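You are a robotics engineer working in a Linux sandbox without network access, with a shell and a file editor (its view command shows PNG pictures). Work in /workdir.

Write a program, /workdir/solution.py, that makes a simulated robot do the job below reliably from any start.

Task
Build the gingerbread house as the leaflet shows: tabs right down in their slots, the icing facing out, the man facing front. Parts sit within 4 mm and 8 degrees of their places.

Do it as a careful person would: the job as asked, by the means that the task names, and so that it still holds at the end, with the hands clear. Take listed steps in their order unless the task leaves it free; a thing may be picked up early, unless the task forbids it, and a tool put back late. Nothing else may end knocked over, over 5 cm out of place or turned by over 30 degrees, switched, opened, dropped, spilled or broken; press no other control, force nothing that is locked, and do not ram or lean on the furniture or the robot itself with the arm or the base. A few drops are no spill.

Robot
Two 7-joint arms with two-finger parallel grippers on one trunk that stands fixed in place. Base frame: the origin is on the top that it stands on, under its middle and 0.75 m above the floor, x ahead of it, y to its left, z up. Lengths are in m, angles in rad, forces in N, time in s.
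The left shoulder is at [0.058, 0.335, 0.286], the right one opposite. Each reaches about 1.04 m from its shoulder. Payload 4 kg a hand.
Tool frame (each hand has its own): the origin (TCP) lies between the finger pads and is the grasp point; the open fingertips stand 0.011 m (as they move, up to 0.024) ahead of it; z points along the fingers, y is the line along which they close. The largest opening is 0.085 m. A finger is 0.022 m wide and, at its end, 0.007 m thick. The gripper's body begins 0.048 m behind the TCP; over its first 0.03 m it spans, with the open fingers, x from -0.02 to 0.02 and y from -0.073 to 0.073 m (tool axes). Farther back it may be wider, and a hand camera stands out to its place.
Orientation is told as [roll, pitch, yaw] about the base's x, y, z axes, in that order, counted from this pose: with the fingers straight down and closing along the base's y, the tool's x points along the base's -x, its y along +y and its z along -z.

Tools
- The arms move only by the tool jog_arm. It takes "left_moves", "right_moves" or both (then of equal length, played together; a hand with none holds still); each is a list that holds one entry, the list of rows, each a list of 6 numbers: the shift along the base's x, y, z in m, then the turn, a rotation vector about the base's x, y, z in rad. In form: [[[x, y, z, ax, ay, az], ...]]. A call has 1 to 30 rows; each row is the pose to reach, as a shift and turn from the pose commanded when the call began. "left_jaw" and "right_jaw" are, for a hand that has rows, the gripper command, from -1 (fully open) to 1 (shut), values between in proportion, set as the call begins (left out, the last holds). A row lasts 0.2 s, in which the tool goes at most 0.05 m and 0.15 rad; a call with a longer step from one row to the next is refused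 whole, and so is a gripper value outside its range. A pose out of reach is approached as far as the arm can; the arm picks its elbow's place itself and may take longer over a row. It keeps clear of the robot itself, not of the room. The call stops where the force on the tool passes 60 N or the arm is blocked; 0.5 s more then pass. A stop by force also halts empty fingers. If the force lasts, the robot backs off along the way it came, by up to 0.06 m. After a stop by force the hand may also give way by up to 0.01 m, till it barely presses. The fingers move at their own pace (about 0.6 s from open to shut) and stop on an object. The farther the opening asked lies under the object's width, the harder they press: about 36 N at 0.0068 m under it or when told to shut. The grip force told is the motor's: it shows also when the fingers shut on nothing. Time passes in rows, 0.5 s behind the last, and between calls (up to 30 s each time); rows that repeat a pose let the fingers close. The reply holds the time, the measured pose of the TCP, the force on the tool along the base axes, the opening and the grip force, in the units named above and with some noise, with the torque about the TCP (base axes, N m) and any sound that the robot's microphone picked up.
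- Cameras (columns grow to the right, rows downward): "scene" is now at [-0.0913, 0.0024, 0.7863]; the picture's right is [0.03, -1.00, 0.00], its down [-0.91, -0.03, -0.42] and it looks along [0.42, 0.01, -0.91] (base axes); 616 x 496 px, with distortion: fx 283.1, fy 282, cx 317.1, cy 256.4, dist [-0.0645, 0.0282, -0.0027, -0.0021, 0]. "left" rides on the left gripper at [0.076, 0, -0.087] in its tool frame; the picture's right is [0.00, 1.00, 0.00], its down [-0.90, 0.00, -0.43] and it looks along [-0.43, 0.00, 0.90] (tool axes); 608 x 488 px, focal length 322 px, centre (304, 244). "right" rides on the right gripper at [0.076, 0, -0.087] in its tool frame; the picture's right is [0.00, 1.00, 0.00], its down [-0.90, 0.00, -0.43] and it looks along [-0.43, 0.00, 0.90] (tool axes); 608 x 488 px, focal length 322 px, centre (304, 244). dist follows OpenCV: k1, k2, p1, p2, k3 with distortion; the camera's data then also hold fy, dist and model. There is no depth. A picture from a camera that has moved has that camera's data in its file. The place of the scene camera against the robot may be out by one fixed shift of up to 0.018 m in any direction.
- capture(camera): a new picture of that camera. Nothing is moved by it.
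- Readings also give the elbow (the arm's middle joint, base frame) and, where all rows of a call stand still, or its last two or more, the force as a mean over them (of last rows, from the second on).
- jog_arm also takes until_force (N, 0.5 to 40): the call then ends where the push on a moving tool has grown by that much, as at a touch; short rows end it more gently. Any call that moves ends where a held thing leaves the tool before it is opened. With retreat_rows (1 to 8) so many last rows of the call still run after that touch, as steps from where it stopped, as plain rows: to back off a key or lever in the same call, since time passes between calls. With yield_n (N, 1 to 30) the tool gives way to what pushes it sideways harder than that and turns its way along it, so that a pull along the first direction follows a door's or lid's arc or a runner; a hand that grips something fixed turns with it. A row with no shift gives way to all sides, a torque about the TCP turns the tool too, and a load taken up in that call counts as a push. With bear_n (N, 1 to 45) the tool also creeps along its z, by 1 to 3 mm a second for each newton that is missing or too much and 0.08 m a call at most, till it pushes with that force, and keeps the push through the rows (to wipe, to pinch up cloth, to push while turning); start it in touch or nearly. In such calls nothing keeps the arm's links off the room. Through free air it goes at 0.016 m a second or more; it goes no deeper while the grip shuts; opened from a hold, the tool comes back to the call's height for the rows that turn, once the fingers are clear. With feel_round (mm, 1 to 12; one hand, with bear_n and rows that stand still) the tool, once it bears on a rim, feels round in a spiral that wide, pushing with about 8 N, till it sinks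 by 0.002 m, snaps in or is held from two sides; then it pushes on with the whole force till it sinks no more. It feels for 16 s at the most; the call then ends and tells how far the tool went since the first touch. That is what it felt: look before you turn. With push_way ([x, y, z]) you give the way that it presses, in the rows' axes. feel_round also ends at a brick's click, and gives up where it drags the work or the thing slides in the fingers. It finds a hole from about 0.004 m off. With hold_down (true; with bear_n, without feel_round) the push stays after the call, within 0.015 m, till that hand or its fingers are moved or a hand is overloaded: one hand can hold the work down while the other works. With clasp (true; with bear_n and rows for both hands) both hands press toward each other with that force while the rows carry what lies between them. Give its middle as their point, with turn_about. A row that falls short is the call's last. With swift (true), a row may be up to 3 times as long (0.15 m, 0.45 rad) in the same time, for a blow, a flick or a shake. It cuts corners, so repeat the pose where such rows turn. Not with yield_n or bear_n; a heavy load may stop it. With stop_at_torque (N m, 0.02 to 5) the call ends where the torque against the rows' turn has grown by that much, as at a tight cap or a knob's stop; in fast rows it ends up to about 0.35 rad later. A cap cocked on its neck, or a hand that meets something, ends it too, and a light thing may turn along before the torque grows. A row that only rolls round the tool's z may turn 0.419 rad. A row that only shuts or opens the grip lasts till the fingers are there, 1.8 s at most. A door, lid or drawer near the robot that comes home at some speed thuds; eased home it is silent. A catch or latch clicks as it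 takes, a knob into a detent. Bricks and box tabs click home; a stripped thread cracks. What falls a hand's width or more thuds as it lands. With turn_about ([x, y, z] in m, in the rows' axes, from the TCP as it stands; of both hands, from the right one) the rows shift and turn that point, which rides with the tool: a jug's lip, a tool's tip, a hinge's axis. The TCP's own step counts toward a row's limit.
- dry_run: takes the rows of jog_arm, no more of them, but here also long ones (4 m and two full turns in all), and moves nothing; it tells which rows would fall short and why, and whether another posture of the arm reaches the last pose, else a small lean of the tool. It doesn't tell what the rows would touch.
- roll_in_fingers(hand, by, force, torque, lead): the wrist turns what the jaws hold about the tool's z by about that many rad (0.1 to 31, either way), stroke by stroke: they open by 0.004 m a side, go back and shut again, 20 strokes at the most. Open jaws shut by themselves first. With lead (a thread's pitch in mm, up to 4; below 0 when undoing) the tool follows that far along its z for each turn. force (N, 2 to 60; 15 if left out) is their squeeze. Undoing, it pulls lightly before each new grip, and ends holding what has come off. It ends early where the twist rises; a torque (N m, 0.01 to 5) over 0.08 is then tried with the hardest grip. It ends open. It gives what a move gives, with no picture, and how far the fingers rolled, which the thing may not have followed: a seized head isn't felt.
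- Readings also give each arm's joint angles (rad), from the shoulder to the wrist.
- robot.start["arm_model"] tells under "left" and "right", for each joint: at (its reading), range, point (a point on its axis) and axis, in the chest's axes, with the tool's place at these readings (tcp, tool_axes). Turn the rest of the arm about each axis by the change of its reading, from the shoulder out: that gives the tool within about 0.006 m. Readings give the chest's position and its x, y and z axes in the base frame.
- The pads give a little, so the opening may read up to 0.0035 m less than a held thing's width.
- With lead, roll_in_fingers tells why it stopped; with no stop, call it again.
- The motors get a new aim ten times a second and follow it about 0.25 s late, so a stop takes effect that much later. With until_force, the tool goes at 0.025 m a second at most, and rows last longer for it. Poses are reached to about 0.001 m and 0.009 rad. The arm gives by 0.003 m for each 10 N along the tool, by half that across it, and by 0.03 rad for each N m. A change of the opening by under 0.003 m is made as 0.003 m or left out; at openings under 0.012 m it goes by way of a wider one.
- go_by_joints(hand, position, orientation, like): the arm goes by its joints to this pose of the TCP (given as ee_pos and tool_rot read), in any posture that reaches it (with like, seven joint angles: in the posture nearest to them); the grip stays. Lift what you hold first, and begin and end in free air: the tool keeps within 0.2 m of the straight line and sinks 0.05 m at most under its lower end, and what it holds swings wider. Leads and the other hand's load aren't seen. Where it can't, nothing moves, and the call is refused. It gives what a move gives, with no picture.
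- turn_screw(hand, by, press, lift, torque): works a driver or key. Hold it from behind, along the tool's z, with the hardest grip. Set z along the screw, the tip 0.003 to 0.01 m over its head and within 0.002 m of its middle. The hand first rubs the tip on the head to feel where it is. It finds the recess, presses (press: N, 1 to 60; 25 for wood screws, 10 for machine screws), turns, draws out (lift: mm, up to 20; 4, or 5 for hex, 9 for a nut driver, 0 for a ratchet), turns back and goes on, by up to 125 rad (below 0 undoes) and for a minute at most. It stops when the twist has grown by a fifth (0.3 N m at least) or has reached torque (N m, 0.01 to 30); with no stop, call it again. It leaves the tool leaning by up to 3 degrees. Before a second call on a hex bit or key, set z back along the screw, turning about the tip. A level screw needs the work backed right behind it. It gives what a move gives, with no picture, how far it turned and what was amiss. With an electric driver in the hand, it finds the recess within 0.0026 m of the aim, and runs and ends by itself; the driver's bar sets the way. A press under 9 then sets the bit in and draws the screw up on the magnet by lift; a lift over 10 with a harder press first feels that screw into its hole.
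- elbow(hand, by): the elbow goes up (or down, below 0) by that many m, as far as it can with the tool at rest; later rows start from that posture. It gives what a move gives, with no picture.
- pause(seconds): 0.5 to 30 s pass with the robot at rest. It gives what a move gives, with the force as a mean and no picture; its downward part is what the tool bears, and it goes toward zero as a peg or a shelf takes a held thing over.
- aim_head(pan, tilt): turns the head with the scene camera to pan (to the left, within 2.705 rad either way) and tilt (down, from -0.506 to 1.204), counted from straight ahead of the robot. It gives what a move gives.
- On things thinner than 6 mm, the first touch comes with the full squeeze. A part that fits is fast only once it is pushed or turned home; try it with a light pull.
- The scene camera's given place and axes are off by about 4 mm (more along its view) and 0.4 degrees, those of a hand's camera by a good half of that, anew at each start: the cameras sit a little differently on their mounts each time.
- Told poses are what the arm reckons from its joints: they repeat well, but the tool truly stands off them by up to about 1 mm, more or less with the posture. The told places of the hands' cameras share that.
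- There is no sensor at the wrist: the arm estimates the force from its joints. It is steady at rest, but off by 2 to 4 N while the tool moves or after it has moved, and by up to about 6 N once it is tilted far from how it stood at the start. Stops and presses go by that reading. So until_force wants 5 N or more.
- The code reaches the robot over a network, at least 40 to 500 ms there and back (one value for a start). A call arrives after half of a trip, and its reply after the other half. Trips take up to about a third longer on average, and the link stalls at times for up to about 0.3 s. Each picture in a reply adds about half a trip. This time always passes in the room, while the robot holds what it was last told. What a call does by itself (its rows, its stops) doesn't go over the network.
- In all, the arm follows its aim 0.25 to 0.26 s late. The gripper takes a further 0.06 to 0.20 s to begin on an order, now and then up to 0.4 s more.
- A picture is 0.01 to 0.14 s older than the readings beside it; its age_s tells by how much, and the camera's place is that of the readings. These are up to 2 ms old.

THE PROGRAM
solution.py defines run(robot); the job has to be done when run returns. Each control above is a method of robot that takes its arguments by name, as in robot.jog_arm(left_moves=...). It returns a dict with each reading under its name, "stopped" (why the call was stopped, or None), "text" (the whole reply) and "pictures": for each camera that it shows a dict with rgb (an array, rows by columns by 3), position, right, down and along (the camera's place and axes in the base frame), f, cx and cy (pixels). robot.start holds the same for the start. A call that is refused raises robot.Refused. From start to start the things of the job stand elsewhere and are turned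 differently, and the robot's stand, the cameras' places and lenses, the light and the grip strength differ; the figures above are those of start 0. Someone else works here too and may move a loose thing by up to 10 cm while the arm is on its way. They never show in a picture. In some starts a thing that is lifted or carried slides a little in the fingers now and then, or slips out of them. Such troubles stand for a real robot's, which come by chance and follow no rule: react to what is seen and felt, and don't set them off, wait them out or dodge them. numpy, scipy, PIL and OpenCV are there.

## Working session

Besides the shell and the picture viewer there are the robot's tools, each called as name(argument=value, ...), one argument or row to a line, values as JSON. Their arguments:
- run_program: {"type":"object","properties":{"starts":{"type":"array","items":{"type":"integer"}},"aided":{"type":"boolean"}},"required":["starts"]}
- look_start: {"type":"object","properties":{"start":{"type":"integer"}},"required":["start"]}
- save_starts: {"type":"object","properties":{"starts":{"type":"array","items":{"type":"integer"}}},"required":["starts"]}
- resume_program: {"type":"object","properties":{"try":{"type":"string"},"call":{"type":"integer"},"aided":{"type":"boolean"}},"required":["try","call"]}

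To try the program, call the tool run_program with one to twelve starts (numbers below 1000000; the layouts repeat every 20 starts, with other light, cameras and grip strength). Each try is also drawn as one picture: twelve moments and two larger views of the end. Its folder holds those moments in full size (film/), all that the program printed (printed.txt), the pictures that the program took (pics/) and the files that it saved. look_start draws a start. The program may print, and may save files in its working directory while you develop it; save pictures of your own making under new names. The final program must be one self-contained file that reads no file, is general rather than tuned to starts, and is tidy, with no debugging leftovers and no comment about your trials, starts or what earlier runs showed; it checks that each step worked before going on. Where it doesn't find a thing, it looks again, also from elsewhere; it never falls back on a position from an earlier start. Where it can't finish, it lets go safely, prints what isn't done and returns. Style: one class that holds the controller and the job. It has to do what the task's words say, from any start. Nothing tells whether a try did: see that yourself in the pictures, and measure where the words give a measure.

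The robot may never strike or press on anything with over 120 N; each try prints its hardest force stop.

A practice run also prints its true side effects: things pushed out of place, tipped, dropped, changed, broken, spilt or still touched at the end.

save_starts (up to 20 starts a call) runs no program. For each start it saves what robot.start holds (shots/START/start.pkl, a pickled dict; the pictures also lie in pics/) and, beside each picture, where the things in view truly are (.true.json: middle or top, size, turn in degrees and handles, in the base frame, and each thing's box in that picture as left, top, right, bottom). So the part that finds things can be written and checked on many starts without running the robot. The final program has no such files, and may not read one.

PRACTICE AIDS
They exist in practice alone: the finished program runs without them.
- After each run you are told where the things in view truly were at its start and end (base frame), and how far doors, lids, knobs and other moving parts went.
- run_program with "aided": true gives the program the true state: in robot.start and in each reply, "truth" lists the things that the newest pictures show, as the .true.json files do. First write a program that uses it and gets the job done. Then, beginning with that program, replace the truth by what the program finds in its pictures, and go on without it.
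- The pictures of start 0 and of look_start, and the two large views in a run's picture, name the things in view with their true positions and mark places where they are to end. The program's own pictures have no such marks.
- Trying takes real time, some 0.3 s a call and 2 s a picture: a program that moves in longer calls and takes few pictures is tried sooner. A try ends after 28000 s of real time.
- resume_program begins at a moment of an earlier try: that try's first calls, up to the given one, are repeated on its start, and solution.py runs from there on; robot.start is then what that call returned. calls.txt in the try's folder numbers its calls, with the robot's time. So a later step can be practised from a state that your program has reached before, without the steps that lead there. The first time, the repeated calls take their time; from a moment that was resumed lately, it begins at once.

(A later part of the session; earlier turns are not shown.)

```bash
cd /workdir && sed -n 420,960p src/b_job.py
```

```text
    def pin_down(self, views, part, seeds, size):
        """Measures a part that is roughly in one of some poses. Its pose is None if it does not show there."""
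        shape = part.shape
        fresh = [unexplained(view, self.things(part), shape.ink) for view in views]
        for count in (100, 250, 250):
            guesses = [seeds[0], *climb(fresh, sketch(shape, count), np.array(seeds), size)]
            self.best_fit(views, part, guesses, None, FREE, (5,), wobble=STEADY)
            seeds = [part.pose @ about(shape.middle, turned(axis, angle))
                     for axis, angle in [(X, 0), (X, 180), (Z, 180), *product([Y], range(20, 360, 20))]]
            size /= 2
        if not self.shows(part):
            part.pose = None
        elif part.name == "candy stick":
            _, y, z = part.pose[2, :3]
            part.pose = part.pose @ about(shape.middle, turned(X, -np.arctan2(y, z) / DEG))

    # ------------------------------------------------------------ planning a grip

    def clearance(self, tool, opening, but, beside=None):
        """The least gap between a hand and the board, the leaflet, any thing but one, or a hand beside it."""
        points = apply(tool, np.vstack(hand_boxes(opening)))
        gap = min(points[:, 2].min() - self.site[2, 3] - BOARD + 4 * MM,
                  -apply(inverse(self.site @ LEAFLET), points)[:, 1].max())
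        for thing in self.things(but):
            if np.linalg.norm(thing.pose[:3, 3] - tool[:3, 3]) < 0.35:
                gap = min(gap, distance_to(thing.shape, apply(inverse(thing.pose), points)).min())
        if beside:
            points = apply(inverse(self.tool[beside]), points)
            for box in hand_boxes(self.opening[beside]):
                gap = min(gap, np.maximum(box.min(0) - points, points - box.max(0)).max(1).min())
        return gap

    def plan(self, part):
        """A grip (the left tool in the part's frame) that is clear and easy at both ends of the way, if any."""
        stick, width = part.name == "candy stick", part.hold.width
        leans = (0,) if stick or part.name == "roof" else span(36, 12)
        options = []
        for side, lean, shift, roll, flip in product(
                (0, 180), leans, *((span(0.036, 0.012), span(30, 15), (0, 180)) if stick else [(0,)] * 3)):
            grip = (pose(shift * X) @ part.hold.frame @ turned(Y, lean) @ turned(Z, side)
                    @ DOWN @ inverse(PINCH))
            start = part.pose @ about(part.shape.middle, turned(X, roll))
            end = self.site @ part.goal @ turned(Z, flip)
            cost = abs(lean) / 30 + abs(roll) / 20 + abs(shift) / 0.02
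            cost += sum(strain("left", tool) for tool in (start @ grip, raised(start @ grip, 0.06), end @ grip))
            options.append(Record(cost=cost, grip=grip, start=start, end=end))
        best = None
        for option in sorted(options, key=lambda option: option.cost):
            if best and option.cost > best.cost:
                break
            option.gaps = (self.clearance(option.start @ option.grip, width + 0.014, part, self.held["right"] and "right"),
                           self.clearance(option.end @ option.grip, width + 0.006, part))
            option.cost += sum(map(crowding, option.gaps))
            if best is None or option.cost < best.cost:
                best = option
        return best if best.gaps[0] > -2 * MM and best.cost < 60 else None

    def plan_by_edges(self, part):
        """The hand and grip to lift a lying part, if any; best is one by which the right hand can offer it."""
        upper_face, options = turned(Z, 180 * (part.pose[2, 1] > 0)), []
        for hand, hold, side in product(HANDS, EDGE_HOLDS[part.name], (0, 180)):
            grip = drawn_back(upper_face @ hold.frame @ turned(X, -90) @ turned(Z, side),
                              fingertip(hold.width) - part.shape.high[1])
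            tool, offers = part.pose @ grip, hand == "right" and hold.shared
            gap = self.clearance(drawn_back(tool, 2 * MM), min(hold.width + 0.008, FULL_OPENING), part)
            cost = strain(hand, tool) + strain(hand, raised(tool, 0.07)) + crowding(gap + 3 * MM)
            cost += np.linalg.norm(hold.frame[:3, 3] - part.shape.middle) / 0.05
            cost += sum(4 * (hand == tried.hand) + 2 * (hold is tried.hold) for tried in part.tried)
            cost += strain(hand, self.offering(inverse(grip))) * 3 if offers else 6
            if gap > -2 * MM and cost < 40:
                options.append(Record(cost=cost, hand=hand, hold=hold, grip=grip, offers=offers, gap=gap))
        return min(options, key=lambda option: option.cost, default=None)

    def room(self, part, poses):
        """For each of some poses, how freely the part would lie there."""
        points = np.array([apply(place, skeleton(part.shape)) for place in poses])
        return sum(np.minimum(distance_to(thing.shape, apply(inverse(thing.pose), points)).min(1), 0.025)
                   * (1 if thing.name in ("ground", "holder") else 5) for thing in self.things(part))

    # ------------------------------------------------------------ a part that has fallen

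    def offering(self, seat):
        """The right tool's pose in which a part so seated stands upright in front of the house."""
        tool = self.site @ turned(Z, 55 - np.arctan2(seat[2, 1], seat[2, 0]) / DEG) @ inverse(seat)
        tool[:3, 3] = self.at(-0.03, -0.14, 0.19)
        return tool

    def look_closely(self, hand, part, grip):
        """Brings a hand over a lying part, and measures it again on the way down."""
        self.set_out(hand, drawn_back(part.pose @ grip, 0.08), FULL_OPENING)
        views = [self.look(hand)]
        self.go(hand, drawn_back(part.pose @ grip, 0.04))
        views.append(self.look(hand))
        spread = FREE * (0.5, 0.15, 0.5, 0.2, 1, 0.2)
        self.best_fit(views, part, [part.pose], None, spread, (6, 12), wobble=STEADY)
        if not self.shows(part):
            part.pose = None
            raise RuntimeError("it does not lie where it was seen")

    def drag(self, part):
        """Draws a part some way into the open, with the fingertips on its top."""
        moved = [pose((x, y, 0)) @ part.pose for x, y in arc(0, 0, 0.035)]
        shift = moved[self.room(part, moved).argmax()][:3, 3] - part.pose[:3, 3]
        corners = apply(part.pose, np.insert(part.shape.outline, 1, 0, axis=1))
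        top = corners[corners[:, 2] > corners[:, 2].max() - 0.01].mean(0)
        top[2] += part.shape.high[1] * abs(part.pose[2, 1]) + fingertip(0)
        tools = [pose(top, heading * DEG * Z) @ DOWN for heading in range(0, 360, 30)]
        costs = {(hand, k): strain(hand, tool) + crowding(self.clearance(tool, 0, part))
                 for hand, (k, tool) in product(HANDS, enumerate(tools))}
        hand, k = min(costs, key=costs.get)
        if costs[hand, k] > 15:
            raise RuntimeError("no hand can get at it where it lies")
        self.set_out(hand, raised(tools[k], 0.04), 0.004)
        self.feel_down(hand, raised(tools[k], -0.01))
        self.move({hand: self.way(hand, pose(shift) @ self.aim[hand], pace=0.004)}, bear_n=5)
        self.aim[hand], part.pose = self.tool[hand], None
        self.go(hand, raised(self.aim[hand], 0.04), pace=0.01)

    def lift_by_edges(self, part, plan):
        """Lifts a lying part, and offers it to the left hand or else lays it down in a better spot."""
        hand, opening = plan.hand, min(plan.hold.width + 0.01, FULL_OPENING)
        part.tried.append(plan)
        self.look_closely(hand, part, plan.grip)
        target, advance = part.pose @ plan.grip, fingertip(plan.hold.width) - fingertip(opening)
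        self.go(hand, drawn_back(target, 0.03), opening=opening)
        reached = self.feel_down(hand, drawn_back(target, -advance - 0.005)) < 0.003 + 2 * part.shape.high[1]
        self.go(hand, drawn_back(self.aim[hand], advance + 0.001))
        if not (reached and self.pinch(hand, plan.hold)):
            self.go(hand, drawn_back(target, 0.06), pace=0.01, opening=opening)
            part.pose = None
            raise RuntimeError("the fingers found no hold on its edges")
        part.seat = self.between_pads(inverse(self.tool[hand]) @ part.pose, inverse(plan.grip))
        part.edges, self.held[hand] = plan.hold, part
        self.go(hand, drawn_back(target, 0.02), pace=0.005)
        part.tried.clear()
        if plan.offers:
            self.offer(part)
        else:
            self.lay_down(hand)

    def offer(self, part):
        """Holds the part upright in the right hand, and measures it there."""
        for _ in range(3):
            self.set_out("right", self.offering(part.seat))
            middle, views = apply(part.pose, part.shape.middle), [self.look("right")]
            for eye in ((0.19, 0.06, 0.11), (0.1, 0.18, 0.13)):
                self.set_out("left", aimed(middle + self.site[:3, :3] @ eye, middle), FULL_OPENING)
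                views.append(self.look("left"))
            swung = [self.tool["right"] @ about(PINCH[:3, 3], turned(Y, angle)) @ part.seat
                     for angle in sorted(span(90, 15), key=abs)]
            self.pin_down(views, part, swung, 4 * MM)
            if part.pose is None:
                break
            part.seat = inverse(self.tool["right"]) @ part.pose
            if part.pose[2, 2] > np.cos(6 * DEG):
                return
        self.lay_down("right")

    def lay_down(self, hand):
        """Lays the part that a hand holds by its edges in the freest spot that the right hand reaches."""
        part = self.held[hand]
        flat = [turned(Z, heading) @ DOWN @ part.seat for heading in range(0, 360, 30)]
        spots = grid(np.arange(-0.2, 0.15, 0.02), np.arange(-0.16, 0.1, 0.02), (BOARD + part.shape.high[1],))
        poses = self.site @ lattice(spots, [pose(-apply(turn, part.shape.middle)) @ turn for turn in flat])
        tools = poses[np.argsort(-self.room(part, poses))[:60]] @ inverse(part.seat)
        target = min(tools, key=lambda tool: strain(hand, tool)
                     + crowding(self.clearance(raised(tool, 0.015), FULL_OPENING, part)))
        self.set_out(hand, raised(target, 0.04))
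        self.feel_down(hand, raised(target, -0.005))
        self.release(hand, part.edges.width + 0.01, 0.07)
        part.pose = None

    # ------------------------------------------------------------ taking a part

    def retrieve(self, part):
        """Does the next thing that brings a fallen part nearer to being taken the usual way."""
        if self.held["right"]:
            self.lay_down("right")
        elif len(part.tried) < 2 and (plan := self.plan_by_edges(part)):
            self.lift_by_edges(part, plan)
        else:
            part.tried.clear()
            self.drag(part)

    def approach(self, part):
        """Brings the left hand over the part and measures where it is now. Returns the plan to take it."""
        stick = part.name == "candy stick"
        for _ in range(6):
            if part.pose is None:
                if self.held["right"]:
                    self.lay_down("right")
                self.hunt(self.tour(), part)
            if part.pose is None:
                raise RuntimeError("it is nowhere to be seen")
            if self.in_its_hole(part):
                raise RuntimeError("it already stands in its hole")
            plan = self.plan(part) if stick or part.pose[2, 2] > 0.5 else None
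            if plan is None:
                self.retrieve(part)
                continue
            self.set_out("left", drawn_back(plan.start @ plan.grip, 0.055), part.hold.width + 0.01)
            views, expected = [self.look("left")], apply(part.pose, part.shape.middle)
            if stick and part.pose[2, 3] < self.site[2, 3] + BOARD * 0.7:
                self.search(views, part)
            else:
                spread = STANDING * (0.5, 1, 1, 0.5, 0.5, 0.7)
                self.best_fit(views, part, [part.pose], part.pose, spread, (6, 14), wobble=STEADY)
                if not (self.shows(part) or self.held["right"]):
                    part.pose = None
            if part.pose is not None and np.linalg.norm(apply(part.pose, part.shape.middle) - expected) < 0.012:
                if self.held["right"]:
                    part.seat = inverse(self.tool["right"]) @ part.pose
                again = self.plan(part)
                if again is None:
                    continue
                if np.linalg.norm(rotvec(inverse(self.aim["left"]) @ again.start @ again.grip)) > 0.15:
                    self.set_out("left", drawn_back(again.start @ again.grip, 0.055))
                return again
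        raise RuntimeError("it does not stay where it was seen")

    def pinch(self, hand, hold):
        """Closes the fingers on a part. Returns whether they hold it.

        More than a millimetre under its width they would dent it. So slight a pinch turns out
        now firm and now feeble, and a feeble one is made again.
        """
        width = hold.width
        for enough in hold.firm * np.geomspace(1, 0.35, 14):
            self.set_fingers(hand, width - hold.under, rows=2)
            if self.squeeze[hand] > enough:
                return True
            width -= 0.3 * MM * (hold.edgewise and self.squeeze[hand] < 0.5)
            width = min(width, self.opening[hand] + (0.25 + 0.1 * self.squeeze[hand]) * MM)
            if width < 0.7 * hold.width or width < hold.width - 5 * MM:
                break
            self.set_fingers(hand, hold.width + 0.004)
        return False

    def take(self, part):
        plan = self.approach(part)
        for shift in (0, 0.02, -0.02, 0.04) if part.name == "candy stick" else (0, 0):
            grip = pose(shift * X) @ plan.grip
            if self.feel_down("left", plan.start @ grip) < 2 * MM:
                break
            self.go("left", drawn_back(plan.start @ grip, 0.028))
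        else:
            if plan.gaps[0] < 3 * MM:
                self.retrieve(part)
            raise RuntimeError("the fingers met something on the way down")
        if not self.pinch("left", part.hold):
            self.release("left", part.hold.width + 0.01, 0.06)
            raise RuntimeError("the fingers found no hold on it")
        if self.held["right"]:
            self.release("right", part.edges.width + 0.012, 0.06)
        part.seat = self.between_pads(inverse(self.tool["left"]) @ plan.start, inverse(grip))
        part.end, part.done, self.held["left"] = plan.end, False, part
        self.go("left", raised(self.aim["left"], 0.02), pace=0.008)
        self.park("right")

    @staticmethod
    def between_pads(seat, meant):
        """A part's pose in the hand, laid flat between the pads as the grip meant it to lie."""
        slide = PINCH[:3, 3]
        change = seat @ inverse(meant)
        shift = (apply(change, slide) - slide) * (1, 0, 1)
        return pose(slide + shift, rotvec(change) * Y) @ pose(-slide) @ meant

    def release(self, hand, opening, retreat):
        """Opens the fingers and draws them back, slowly at first."""
        self.held[hand] = None
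        self.set_fingers(hand, opening)
        clear, away = (drawn_back(self.aim[hand], length) for length in (retreat - 0.035, retreat))
        self.travel({hand: self.way(hand, clear, pace=0.008) + route(hand, clear, away)})

    def let_go(self, part):
        """Lets go of a part in its place; a lollipop first comes to rest between the loosened fingers."""
        if part.name == "lollipop":
            self.set_fingers("left", part.hold.width + 0.0028, rows=6)
        widths = part.hold.width + np.array([0.014, 0.009, 0.005])
        roomy = [width for width in widths if self.clearance(self.aim["left"], width, part) > 3 * MM]
        self.release("left", max(roomy, default=widths[-1]), 0.06 + 0.02 * part.hold.edgewise)

    # ------------------------------------------------------------ measuring a part

    def best_fit(self, views, part, guesses, frame, spread, reaches, **terms):
        """Fits the part from each guess and keeps the result that finds the most edges."""
        best = None
        for guess, reach in product(guesses, reaches):
            part.pose = guess
            loose = (part, guess @ pose(part.shape.middle) if frame is None else frame, spread)
            fit([Record(**vars(view)) for view in views], self.things(), [loose], reach=reach, **terms)
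            if best is None or part.hits * part.match > 1.2 * best[0] * best[1]:
                best = part.hits, part.match, part.pose
        part.hits, part.match, part.pose = best

    def measure_held(self, face_on):
        """Measures the held part against the ground; returns its pose in the hand's told frame.

        Seen from its edge, a part only tells whether it has slid; then None is returned.
        """
        part, views = self.held["left"], [self.look(hand) for hand in HANDS]
        if face_on:
            part.sweets = part.seat, sweet_rows(views[0], part.shape, part.seat)
        elif abs(row_shift(part.sweets[1], sweet_rows(views[0], part.shape, part.sweets[0]))) > 3:
            return None
        fit(views, self.things(), [], [self.ground])
        tool = views[0].camera @ inverse(self.mounts["left"] @ MOUNT)
        guesses, spread = [tool @ part.seat], SLIDING * (0.25, 1, 0.25, 1, 0.25, 1)
        if face_on:
            slides = lattice(grid(span(0.016, 0.002), (0,), span(0.016, 0.002)),
                             [turned(Y, angle) for angle in span(24, 2)])
            poses = tool @ PINCH @ slides @ inverse(PINCH) @ part.seat
            guesses.append(poses[likeness(views, part.shape, poses).argmax()])
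            if part.name == "lollipop":
                guesses.append(guesses[0] @ pose(3.5 * MM * Z))
            spread = SLIDING * (np.array([1, 2, 1, 4, 1, 4]) if part.hold.edgewise else 1)
        self.best_fit(views, part, guesses, tool @ PINCH, spread, (4, 9) if face_on else (4,),
                      anchors=[self.ground], wobble=(0.3 * MM, 0.6e-3))
        if face_on and not self.shows(part) or part.name == "candy stick" and self.squeeze["left"] < 0.5:
            self.held["left"], part.pose = None, None
            raise RuntimeError("it is not in the hand")
        part.seat = inverse(tool) @ part.pose
        return inverse(self.tool["left"]) @ part.pose

    @staticmethod
    def shows(part):
        return part.hits > 20 and part.match > (0.06 if part.name == "candy stick" else 0.25)

    @staticmethod
    def misfit(part, goal):
        """How far a part's middle is from its place, and by how many degrees it is turned."""
        change = inverse(goal) @ part.pose
        turn = rotvec(change) * ((0, 1, 1) if part.name == "candy stick" else 1)
        middle = part.shape.high * Z / 2
        return np.linalg.norm(apply(change, middle) - middle), np.linalg.norm(turn) / DEG

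    def in_its_hole(self, part):
        placed = part.name == "lollipop" and part.grip is not None and part.pose is not None
        return placed and self.misfit(part, part.end)[0] < 6 * MM

    def examine(self, views, part):
        """Measures a part that should sit in its place. Returns its misfit."""
        if part.name == "lollipop":
            leans = [(0, 0)] + arc(0, 0, 5.5 * DEG, pieces=8)[1:]
            guesses = [part.end @ about(RIM, pose(turn=(x, y, 0))) for x, y in leans]
            self.best_fit(views, part, guesses, part.end @ pose(RIM), LEANING, (5,), anchors=[self.ground])
        else:
            slips = (0, -0.008, 0.008) if part.name == "candy stick" else (0,)
            self.best_fit(views, part, [part.end @ pose(slip * X) for slip in slips],
                          part.end @ pose(part.shape.middle), FREE, (5, 12), anchors=[self.ground])
        return self.misfit(part, part.end)

    # ------------------------------------------------------------ setting a part

    def bring(self, part, target):
        """Carries the part to a pose, where the right hand's camera comes to watch it."""
        left = self.across("left", target @ inverse(part.seat))
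        right = self.watcher_to(part, target)
        self.travel({"left": left, "right": [self.aim["right"]] * max(len(left) - len(right) + 2, 0) + right})

    def faces_front(self, goal):
        return abs(goal[:3, 0] @ self.site[:3, 0]) > 0.5

    def line_up(self, part, goal):
        """Measures the held part and brings it to just over its place. Returns its seat in the hand.

        The watcher has to see the part along the line of the fingers, so some are first shown to it.
        """
        if self.faces_front(goal) and not part.hold.edgewise:
            self.bring(part, raised(goal, 0.018))
            return self.measure_held(face_on=True)
        x, y, _ = apply(inverse(self.site), goal[:3, 3])
        spot, yaws = {"candy stick": ((0, y, 0.14), (0, 180)), "man": ((-0.19, y, 0.045), (-90,))}.get(
            part.name, ((np.sign(x) * 0.16, y, 0.075), (0,)))
        self.bring(part, min((self.site @ pose(spot) @ turned(Z, yaw) for yaw in yaws),
                             key=lambda shown: strain("left", shown @ inverse(part.seat))))
        seat = self.measure_held(face_on=True)
        if part.name == "wall":
            askew = goal @ turned(Z, -22 * np.sign(x))
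            stops = [raised(askew, 0.085), raised(askew, 0.022)]
            last = route("left", *(end @ inverse(seat) for end in (stops[-1], raised(goal, 0.018))), pace=0.001)
        else:
            yaw = np.arctan2(*(inverse(self.site) @ goal)[1::-1, 0])
            stops = [self.site @ pose(spot, yaw * Z), raised(goal, 0.045), raised(goal, 0.022)]
            last = []
        self.travel({"left": self.way("left", *(end @ inverse(seat) for end in stops)) + last,
                     "right": self.watcher_to(part, goal)})
        return self.measure_held(face_on=False)

    def set_down(self, part):
        """Puts the held part in its place, and lets go once it is seen to be home."""
        goal = final = part.end
        press = 0 if part.name in ("candy stick", "roof") else 1 * MM
        if part.name == "roof":
            second = any(other.name == "roof" and other.done for other in self.parts)
            steep = [goal @ pose((0, 3.5 * MM, 7 * MM * np.sin(angle * DEG))) @ turned(X, angle) @ pose(-3.5 * MM * Y)
                     for angle in ((8, 8) if second else (5, 1))]
            goal, final = steep[0] @ pose(2 * MM * Z), steep[1]
        for _ in range(4):
            seat = self.line_up(part, goal)
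            if seat is not None:
                stops = (end @ inverse(seat) for end in (raised(goal, 0.012), goal, raised(final, -press)))
                self.move({"left": self.way("left", *stops, pace=0.004)}, until_force=7)
                if self.measure_held(self.faces_front(goal)) is not None:
                    shift, turn = self.misfit(part, final)
                    if shift < 2.5 * MM and turn < 3:
                        return self.let_go(part)
            self.go("left", raised(self.aim["left"], 0.022), pace=0.008)
        raise RuntimeError("it does not go into its place")

    def plant(self, part):
        """Sticks the held lollipop in its hole in stages, since a miss pushes it up between the pads."""
        self.bring(part, raised(part.end, 0.018))
        for aside in (0, 0, 1.2, -1.2, 2.2, -2.2):
            hole = pose(aside * MM * self.site[:3, 0]) @ part.end
            seat = self.measure_held(face_on=True)
            for heights in ((13,), (12, 6.3), (0,)):
                stops = (raised(hole, height * MM) @ inverse(seat) for height in heights)
                self.move({"left": self.way("left", *stops, pace=0.002)}, until_force=7)
                seat = self.measure_held(face_on=True)
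                if (inverse(part.end) @ part.pose)[2, 3] > (heights[-1] + 2) * MM:
                    break
            else:
                grip = inverse(part.end) @ self.aim["left"]
                part.grip = pose((part.hold.frame - grip @ PINCH)[:3, 3] * (1, 0, 1)) @ grip
                return self.let_go(part)
            self.go("left", raised(part.end, 0.016) @ inverse(seat), pace=0.004)
        raise RuntimeError("it does not go into its hole")

    def inspect(self, part):
        """Looks closely whether a part that was let go sits in its place. Returns its misfit."""
        x, y, _ = apply(inverse(self.site), part.end[:3, 3])
        if part.name in ("wall", "roof"):
            self.travel({"left": self.across("left", self.upright(np.sign(x) * 0.1, y, 0.17, 90 + np.sign(x) * 80))})
        views = [self.look(hand) for hand in HANDS]
        self.follow_ground(views)
        misfit = self.examine(views, part)
        if not self.shows(part):
            part.pose, part.done = None, False
            raise RuntimeError("it is not in its place")
        return misfit

    def stand_up(self, part):
        """A lollipop has play in its hole and topples unless it is let go quite upright; sees to that."""
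        past = np.zeros(3)
        for slack in np.arange(1.25, 2.5, 0.1):
            misfit = self.inspect(part)
            fall = (apply(inverse(part.end) @ part.pose, DISC) - DISC) * (1, 1, 0)
            if misfit[1] < 4 and np.linalg.norm(rotvec(inverse(part.end) @ part.pose)[:2]) < slack * DEG:
                return misfit
            self.set_fingers("left", 0.03)
            if self.feel_down("left", part.end @ pose(fall * X) @ part.grip) < 2 * MM:
                part.grip, past = pose(-0.12 * fall * Y) @ part.grip, 0.7 * past - 0.08 * fall * X
                self.pinch("left", IN_ITS_HOLE)
                self.move({"left": self.way("left", part.end @ pose(past) @ part.grip, pace=0.0015)})
            self.let_go(part)
        return self.inspect(part)

    # ------------------------------------------------------------ the job

    def effort(self, part, goal):
        if part.pose is None:
            return np.inf
        return np.linalg.norm(part.pose[:3, 3] - goal[:3, 3]) + np.linalg.norm(rotvec(inverse(part.pose) @ goal))

    def install(self, part):
        """Takes the part and sets it, again if need be. Returns whether it sits in its place."""
        for attempt in range(9):
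            try:
                if not self.held["left"] and self.in_its_hole(part):
                    self.set_out("left", drawn_back(part.end @ part.grip, 0.06), 0.03)
                    self.travel({"right": self.watcher_to(part, part.end)})
                else:
                    if not self.held["left"]:
                        self.take(part)
                    (self.plant if part.name == "lollipop" else self.set_down)(part)
                shift, turn = (self.stand_up if part.name == "lollipop" else self.inspect)(part)
                lenient = attempt > 1 or part.name == "lollipop"
                part.done = (shift < 3.8 * MM and turn < 7.5) if lenient else (shift < 2.5 * MM and turn < 3.5)
                if part.done:
                    return True
                print(f"{part.name}: {shift / MM:.1f} mm and {turn:.0f} degrees out of place")
            except (RuntimeError, self.robot.Refused) as trouble:
                print(f"{part.name}: {trouble}")
        return False

    def review(self):
        """Looks the house over from all sides, and sets again what has shifted and can be reached."""
        views = self.tour()
        self.follow_ground(views)
        for part in self.parts:
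            if part.done:
                shift, turn = self.examine(views, part)
                if self.shows(part):
                    part.done = shift < 3.5 * MM and turn < (3.5 if part.name == "lollipop" else 6.3)
                elif part.name != "wall":
                    part.pose, part.done = None, False
        for part in self.parts:
            if not part.done and part.end is not None and part.name in TWO_FACED + ("man",):
                self.install(part)

    def wind_up(self):
        """Puts down whatever a hand still holds, and takes both hands clear."""
        if self.held["right"]:
            self.lay_down("right")
        part = self.held["left"]
        if part:
            target = part.origin @ inverse(part.seat)
            self.set_out("left", raised(target, 0.03))
            self.feel_down("left", target)
            self.let_go(part)
        self.set_out("left", self.upright(0.1, 0.05, 0.28, 90))

    def build(self):
        self.survey()
        for name, goal in STEPS:
            spare = [part for part in self.parts if part.name == name and part.goal is None]
            part = min(spare, key=lambda part: self.effort(part, self.site @ goal))
            part.goal = goal
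            if not self.install(part):
                return
        self.review()

    def work(self):
        for stage in (self.build, self.wind_up):
            try:
                stage()
            except (RuntimeError, self.robot.Refused) as trouble:
                print(trouble)
            if self.site is None:
                break
        missing = [name for name, _ in STEPS]
        for part in self.parts:
            if part.done:
                missing.remove(part.name)
        print("Not done: " + ", ".join(missing) if missing else "The house is built.")


def run(robot):
    HouseBuilder(robot).work()
```

```bash
cd /workdir && cat src/z_debug.py build.py; ls runs/023_start172 runs/023_start172/pics | head -40
```

```text
# ================= practice only =================
import pickle, time, traceback
np.set_printoptions(precision=2, suppress=True, linewidth=200)
_fit = fit
_B = None
_out = open('detail.txt', 'w')
_print = print
def note(*a): _print(*a, file=_out); _out.flush()
def print(*a): _print(*a); note('!!!', *a)
def _six(T): return np.r_[T[:3, 3] * 1000, rotvec(T) / DEG]
def _snap(t): return dict(name=t.name, pose=t.pose.copy(), size=np.r_[t.shape.low, t.shape.high])
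def fit(views, things, loose, anchors=(), **kw):
    before = [t.pose for t, _, _ in loose]; cams = [v.camera for v in views]; snap0 = [_snap(t) for t in things]
    _fit(views, things, loose, anchors, **kw)
    _B.fits.append(dict(views=[v.index for v in views], cams0=cams, cams=[v.camera for v in views], things0=snap0, things=[_snap(t) for t in things],
        loose=[([i for i, o in enumerate(things) if o is t], f, s) for t, f, s in loose], kw={k: v for k, v in kw.items() if k != 'mounts'}, anchors=len(anchors)))
    for (t, f, s), b in zip(loose, before):
        at = _six(inverse(_B.site) @ t.pose) if _B.site is not None else _six(t.pose)
        off = _six(inverse(t.end) @ t.pose) if getattr(t, 'end', None) is not None else ''
        note('  fit', len(_B.fits) - 1, [v.index for v in views] if len(views) < 4 else len(views), t.name, 'm %.2f/%d' % (t.match, t.hits), 'moved', _six(inverse(b) @ t.pose), *(('off', off) if len(off) and np.abs(off[:3]).max() < 40 else ('at', at)))
    if not loose: note('  cams', len(_B.fits) - 1, 'g %.2f' % anchors[0].match, *[_six(inverse(v.tool) @ v.camera @ inverse(c) @ v.tool) for v, c in zip(views, cams)])
_row_shift = row_shift
def row_shift(a, b):
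    s = _row_shift(a, b); note('  rows', s, round(float(a.sum())), round(float(b.sum()))); return s
class Spy:
    def __init__(s, robot): s.r = robot; s.n = 0; s.start = robot.start; s.Refused = robot.Refused; s.last = dict(robot.start); s.limit = 1000; s.before = None
    def __getattr__(s, name):
        def call(**kw):
            s.n += 1
            if s.n > s.limit: raise KeyboardInterrupt('too many calls')
            if s.before: kw = s.before(name, kw) or kw
            rep = getattr(s.r, name)(**kw); s.rep = rep
            if name not in ('capture', 'dry_run'):
                s.last = rep
                h = 'right' if 'right_moves' in kw and 'left_moves' not in kw else 'left'
                p = np.array(rep[h + '_ee_pos']); p = apply(inverse(_B.site), p) if _B.site is not None else p
                extra = [l[:200] for l in rep['text'].split('\n') if l and not l.startswith(('left_', 'right_', 't:', 'chest', 'head pan', 'left joints', 'right joints'))]
                n = len((kw.get('left_moves') or kw.get('right_moves') or [[]])[0])
                note(s.n, rep['t'], name[:3], n, h[0] + 'U' * ('until_force' in kw), np.round(p * 1000, 1), 'F', rep[h + '_ft_force'], 'w', rep[h + '_gripper_width'], rep[h + '_grasp_force'], (rep['stopped'] or '')[:90], *[e for e in extra if e[:30] not in (rep['stopped'] or '')],
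                      *(('jL', np.round(rep['left_joint angles'], 1), 'jR', np.round(rep['right_joint angles'], 1)) if n > 9 or n == 0 else ()))
            return rep
        return call
class Debug(HouseBuilder):
    def look(self, camera):
        v = super().look(camera); rep = self.robot.rep; v.index = len(self.log)
        pic = dict(rep['pictures'][camera])
        self.log.append(dict(tag=self.tag, cam=camera, pic=pic, state={k: x for k, x in self.robot.last.items() if k not in ('pictures', 'arm_model')}, truth=rep.get('truth'), mount=self.mounts.get(camera), call=self.robot.n))
        self.truth = rep.get('truth') or getattr(self, 'truth', None)
        return v
    def search(self, views, part, *a, **k):
        t = time.time(); p = super().search(views, part, *a, **k); note('search', part.name, p, round(time.time() - t, 2)); return p
    def truths(self, part):
        for t in self.truth or []:
            if part.name in t['name'] and part.pose is not None:
                d = np.array(t['centre']) - apply(part.pose, (part.shape.low + part.shape.high) / 2)
                if np.linalg.norm(d) < .05: return ('TRUE', d @ self.site[:3, :3] * 1000, t.get('yaw'), t.get('tilt'))
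        return ('TRUE?', [(np.round(apply(inverse(self.site), t['centre']) * 1000), t.get('tilt')) for t in self.truth or [] if part.name in t['name']])
    def pin_down(self, views, part, seeds, size):
        t = time.time(); self.hunts.append(dict(views=[v.index for v in views], cams=[v.camera for v in views], things=[_snap(o) for o in self.things(part)], name=part.name, origin=part.origin, end=part.end, site=self.site, seeds=seeds, size=size))
        super().pin_down(views, part, seeds, size)
        note('PIN', len(self.hunts) - 1, part.name, 'm %.2f/%d' % (part.match, part.hits), part.pose is not None and (np.round(apply(inverse(self.site) @ part.pose, part.shape.middle) * 1000), 'up', part.pose[2, :3]), *self.truths(part), round(time.time() - t, 1))
    def plan_by_edges(self, part):
        o = super().plan_by_edges(part); note('NOEDGES') if o is None else note('EDGES', part.name, o.hand, o.hold.frame[:3, 3] * 1000, 'offers', o.offers, 'gap %.1f cost %.1f' % (o.gap * 1000, o.cost)); return o
    def drag(self, part):
        note('DRAG', part.name); super().drag(part)
    def examine(self, views, part):
        out = super().examine(views, part)
        if len(views) > 2: note('REVIEW', part.name, '%.1f %.1f' % (out[0] * 1000, out[1]), 'm %.2f/%d' % (part.match, part.hits), *self.truths(part))
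        return out
    def move(self, paths, opening=None, **terms):
        touch = bool(terms); part = self.held['left']; n = len(paths.get('left', ()))
        if part and n > 7 and not touch and self.drops.get(id(part)) and self.luck.random() < (1 if self.faces_front(part.end) else .6):
            self.drops[id(part)] -= 1; k = int(self.luck.integers(1, n)); note('!!! FORCED DROP', part.name, k, n)
            cut = lambda a, b: {h: (p + [p[-1]] * 99)[a:b] for h, p in paths.items()}
            if super().move(cut(0, k)): super().move(cut(k, k + 3), part.hold.width + .012)
            self.set_fingers('left', part.hold.width + .012, 3); self.set_fingers('left', part.hold.width - part.hold.under)
            return False
        return super().move(paths, opening, **terms)
    def plan(self, part, *a, **k):
        out = super().plan(part, *a, **k); note('NOPLAN', part.name) if out is None else note('plan', part.name, _six(out.grip @ DOWN), 'gaps', np.array(out.gaps) * 1000); return out
    def install(self, part):
        self.tag = part.name; note('=====', part.name, 'call', self.robot.n)
        if self.luck.random() < self.drop_rate.get(part.name, self.drop_rate.get('*', 0)): self.drops[id(part)] = 1
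        return super().install(part)
    def pinch(self, hand, hold):
        self.tries = []; out = super().pinch(hand, hold); note('GRIP', self.tag, hand, ' '.join('%.1f/%.1f' % t for t in self.tries[::2])); self.tries = []; return out
    tries = []
    def set_fingers(self, hand, opening, rows=1):
        super().set_fingers(hand, opening, rows); self.tries = self.tries + [(self.opening[hand] * 1000, self.squeeze[hand])]
    def let_go(self, part):
        note('SEATED', part.name, _six(inverse(part.end) @ part.pose)); super().let_go(part)
    def inspect(self, part):
        out = super().inspect(part); note('INSPECT', part.name, '%.1f %.1f' % (out[0] * 1000, out[1]), 'm %.2f/%d' % (part.match, part.hits))
        for t in self.truth or []:
            mid = apply(part.end, (part.shape.low + part.shape.high) / 2)
            if part.name in t['name'] and np.linalg.norm(np.array(t['centre']) - mid) < 0.04:
                note('  TRUTH', t['name'], (np.array(t['centre']) - mid) @ self.site[:3, :3] * 1000, t.get('yaw'), t.get('tilt'), t.get('foot_top_z'))
        return out
def run(robot):
    global _B
    _B = Debug(Spy(robot)); _B.log = []; _B.fits = []; _B.tag = ''; _B.hunts = []; _B.drops = {}; _B.drop_rate = {}; _B.luck = np.random.default_rng(int(robot.start['pictures']['scene']['rgb'].sum()))
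    #HOOK
    try:
        _B.work()
    except BaseException:
        note(traceback.format_exc()); _print(traceback.format_exc()[-300:])
    _print('calls', _B.robot.n, 't', _B.robot.last['t'], 'site', _B.site is not None and _six(_B.site))
    pickle.dump(_B.log, open('log.pkl', 'wb')); pickle.dump(dict(hunts=_B.hunts, fits=_B.fits, site=_B.site, mounts=_B.mounts), open('fits.pkl', 'wb'))
import sys
s=open('/workdir/src/a_vision.py').read()+open('/workdir/src/b_job.py').read()
open('/workdir/dev/sol.py','w').write(s)
if len(sys.argv)>1:
    d=open('/workdir/src/z_debug.py').read()
    if len(sys.argv)>2: d=d.replace('#HOOK',sys.argv[2])
    s+=d
open('/workdir/solution.py','w').write(s)
runs/023_start172:
calls.txt
detail.txt
film
film.png
fits.pkl
log.pkl
pics
printed.txt
solution.py

runs/023_start172/pics:
000_left.json
000_left.png
000_right.json
000_right.png
000_scene.json
000_scene.png
003_scene.json
003_scene.png
006_left.json
006_left.png
010_left.json
010_left.png
013_left.json
013_left.png
015_left.json
015_left.png
018_left.json
018_left.png
019_right.json
019_right.png
021_left.json
021_left.png
023_right.json
023_right.png
025_left.json
025_left.png
026_right.json
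026_right.png
```

```bash
cd /workdir && cat dev/ov.py; cat dev/sum.sh; cat dev/seg.sh; for r in runs/02[013]_*; do echo -n "$r: "; awk '/===== man/{f=1} /===== fir/{f=0} f' $r/detail.txt | grep -c "  rows"; done | tr '\n' ' '
```

```text
"""usage: ov.py out.png scale crop run:fit[:viewpos] ...  -> overlays of the loose thing(s) of logged fits"""
import sys; sys.path.insert(0,'/workdir/dev')
from tv import *
def things_of(snap):
    out=[]
    for s in snap:
        sh=KIT.get(s['name']) or plate(oblong(0,s['size'][5]/MM/2,2*s['size'][3]/MM,s['size'][5]/MM),thickness=24)
        out.append(Record(name=s['name'],shape=sh,pose=s['pose']))
    return out
_c={}
def get(run):
    if run not in _c: _c[run]=load(run),pickle.load(open(f'/workdir/runs/{run}/fits.pkl','rb'))
    return _c[run]
def views_of(run,k,before=False):
    L,F=get(run); f=F['fits'][k]; vs=[]
    for i,c in zip(f['views'],f['cams0' if before else 'cams']):
        v=mk(L[i],F['mounts']); v.camera=c; vs.append(v)
    th=things_of(f['things0' if before else 'things'])
    return vs,th,[th[i[0]] for i,_,_ in f['loose'] if i]
if __name__=='__main__':
    ims=[]
    for a in sys.argv[4:]:
        p=a.split(':'); vs,th,lo=views_of(p[0],int(p[1]))
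        for v in ([vs[int(p[2])]] if len(p)>2 else vs):
            ims.append(overlay(v,th,lo or None,int(sys.argv[2]),int(sys.argv[3]) or None))
    tile(ims,sys.argv[1],1500)
#!/bin/bash
# sum.sh runglob [pattern]
for r in runs/$1; do echo "## $r"; grep -h -E "${2:-^(PIN|EDGES|GRIP|INSPECT|REVIEW|!!!|=====)}" $r/detail.txt | sed -E "s/array//g; s/  +/ /g; s/\[ /[/g; s/a move through free air did not arrive/STOP/; s/\. /. /g; s/'up', //" | cut -c1-${3:-150}; done
#!/bin/bash
# seg.sh run fromcall tocall [width] [grep -v pattern]
awk -v a=$2 -v b=$3 '/^[0-9]+ /{n=$1} n>=a&&n<=b' runs/$1/detail.txt | grep -v -E "${5:-^  cams|^  rows|^plan}" | sed -E 's/ jL.*//; s/; the commanded.*//; s/  +/ /g; s/\[ /[/g; s/^([0-9]+) [0-9.]+ jog/\1/' | cut -c1-${4:-130}
runs/020_start136: 0 runs/020_start137: 3 runs/020_start138: 0 runs/020_start139: 1 runs/020_start140: 2 runs/020_start141: 0 runs/020_start142: 1 runs/020_start143: 1 runs/020_start144: 2 runs/020_start145: 2 runs/020_start146: 1 runs/020_start147: 1 runs/021_start148: 1 runs/021_start149: 1 runs/021_start150: 2 runs/021_start151: 0 runs/021_start152: 0 runs/021_start153: 1 runs/021_start154: 3 runs/021_start155: 0 runs/021_start156: 0 runs/021_start157: 0 runs/021_start158: 1 runs/021_start159: 1 runs/023_start166: 1 runs/023_start167: 2 runs/023_start168: 1 runs/023_start169: 1 runs/023_start170: 1 runs/023_start171: 1 runs/023_start172: 2 runs/023_start173: 1 runs/023_start174: 5 runs/023_start175: 1 runs/023_start176: 1 runs/023_start177: 3 
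```

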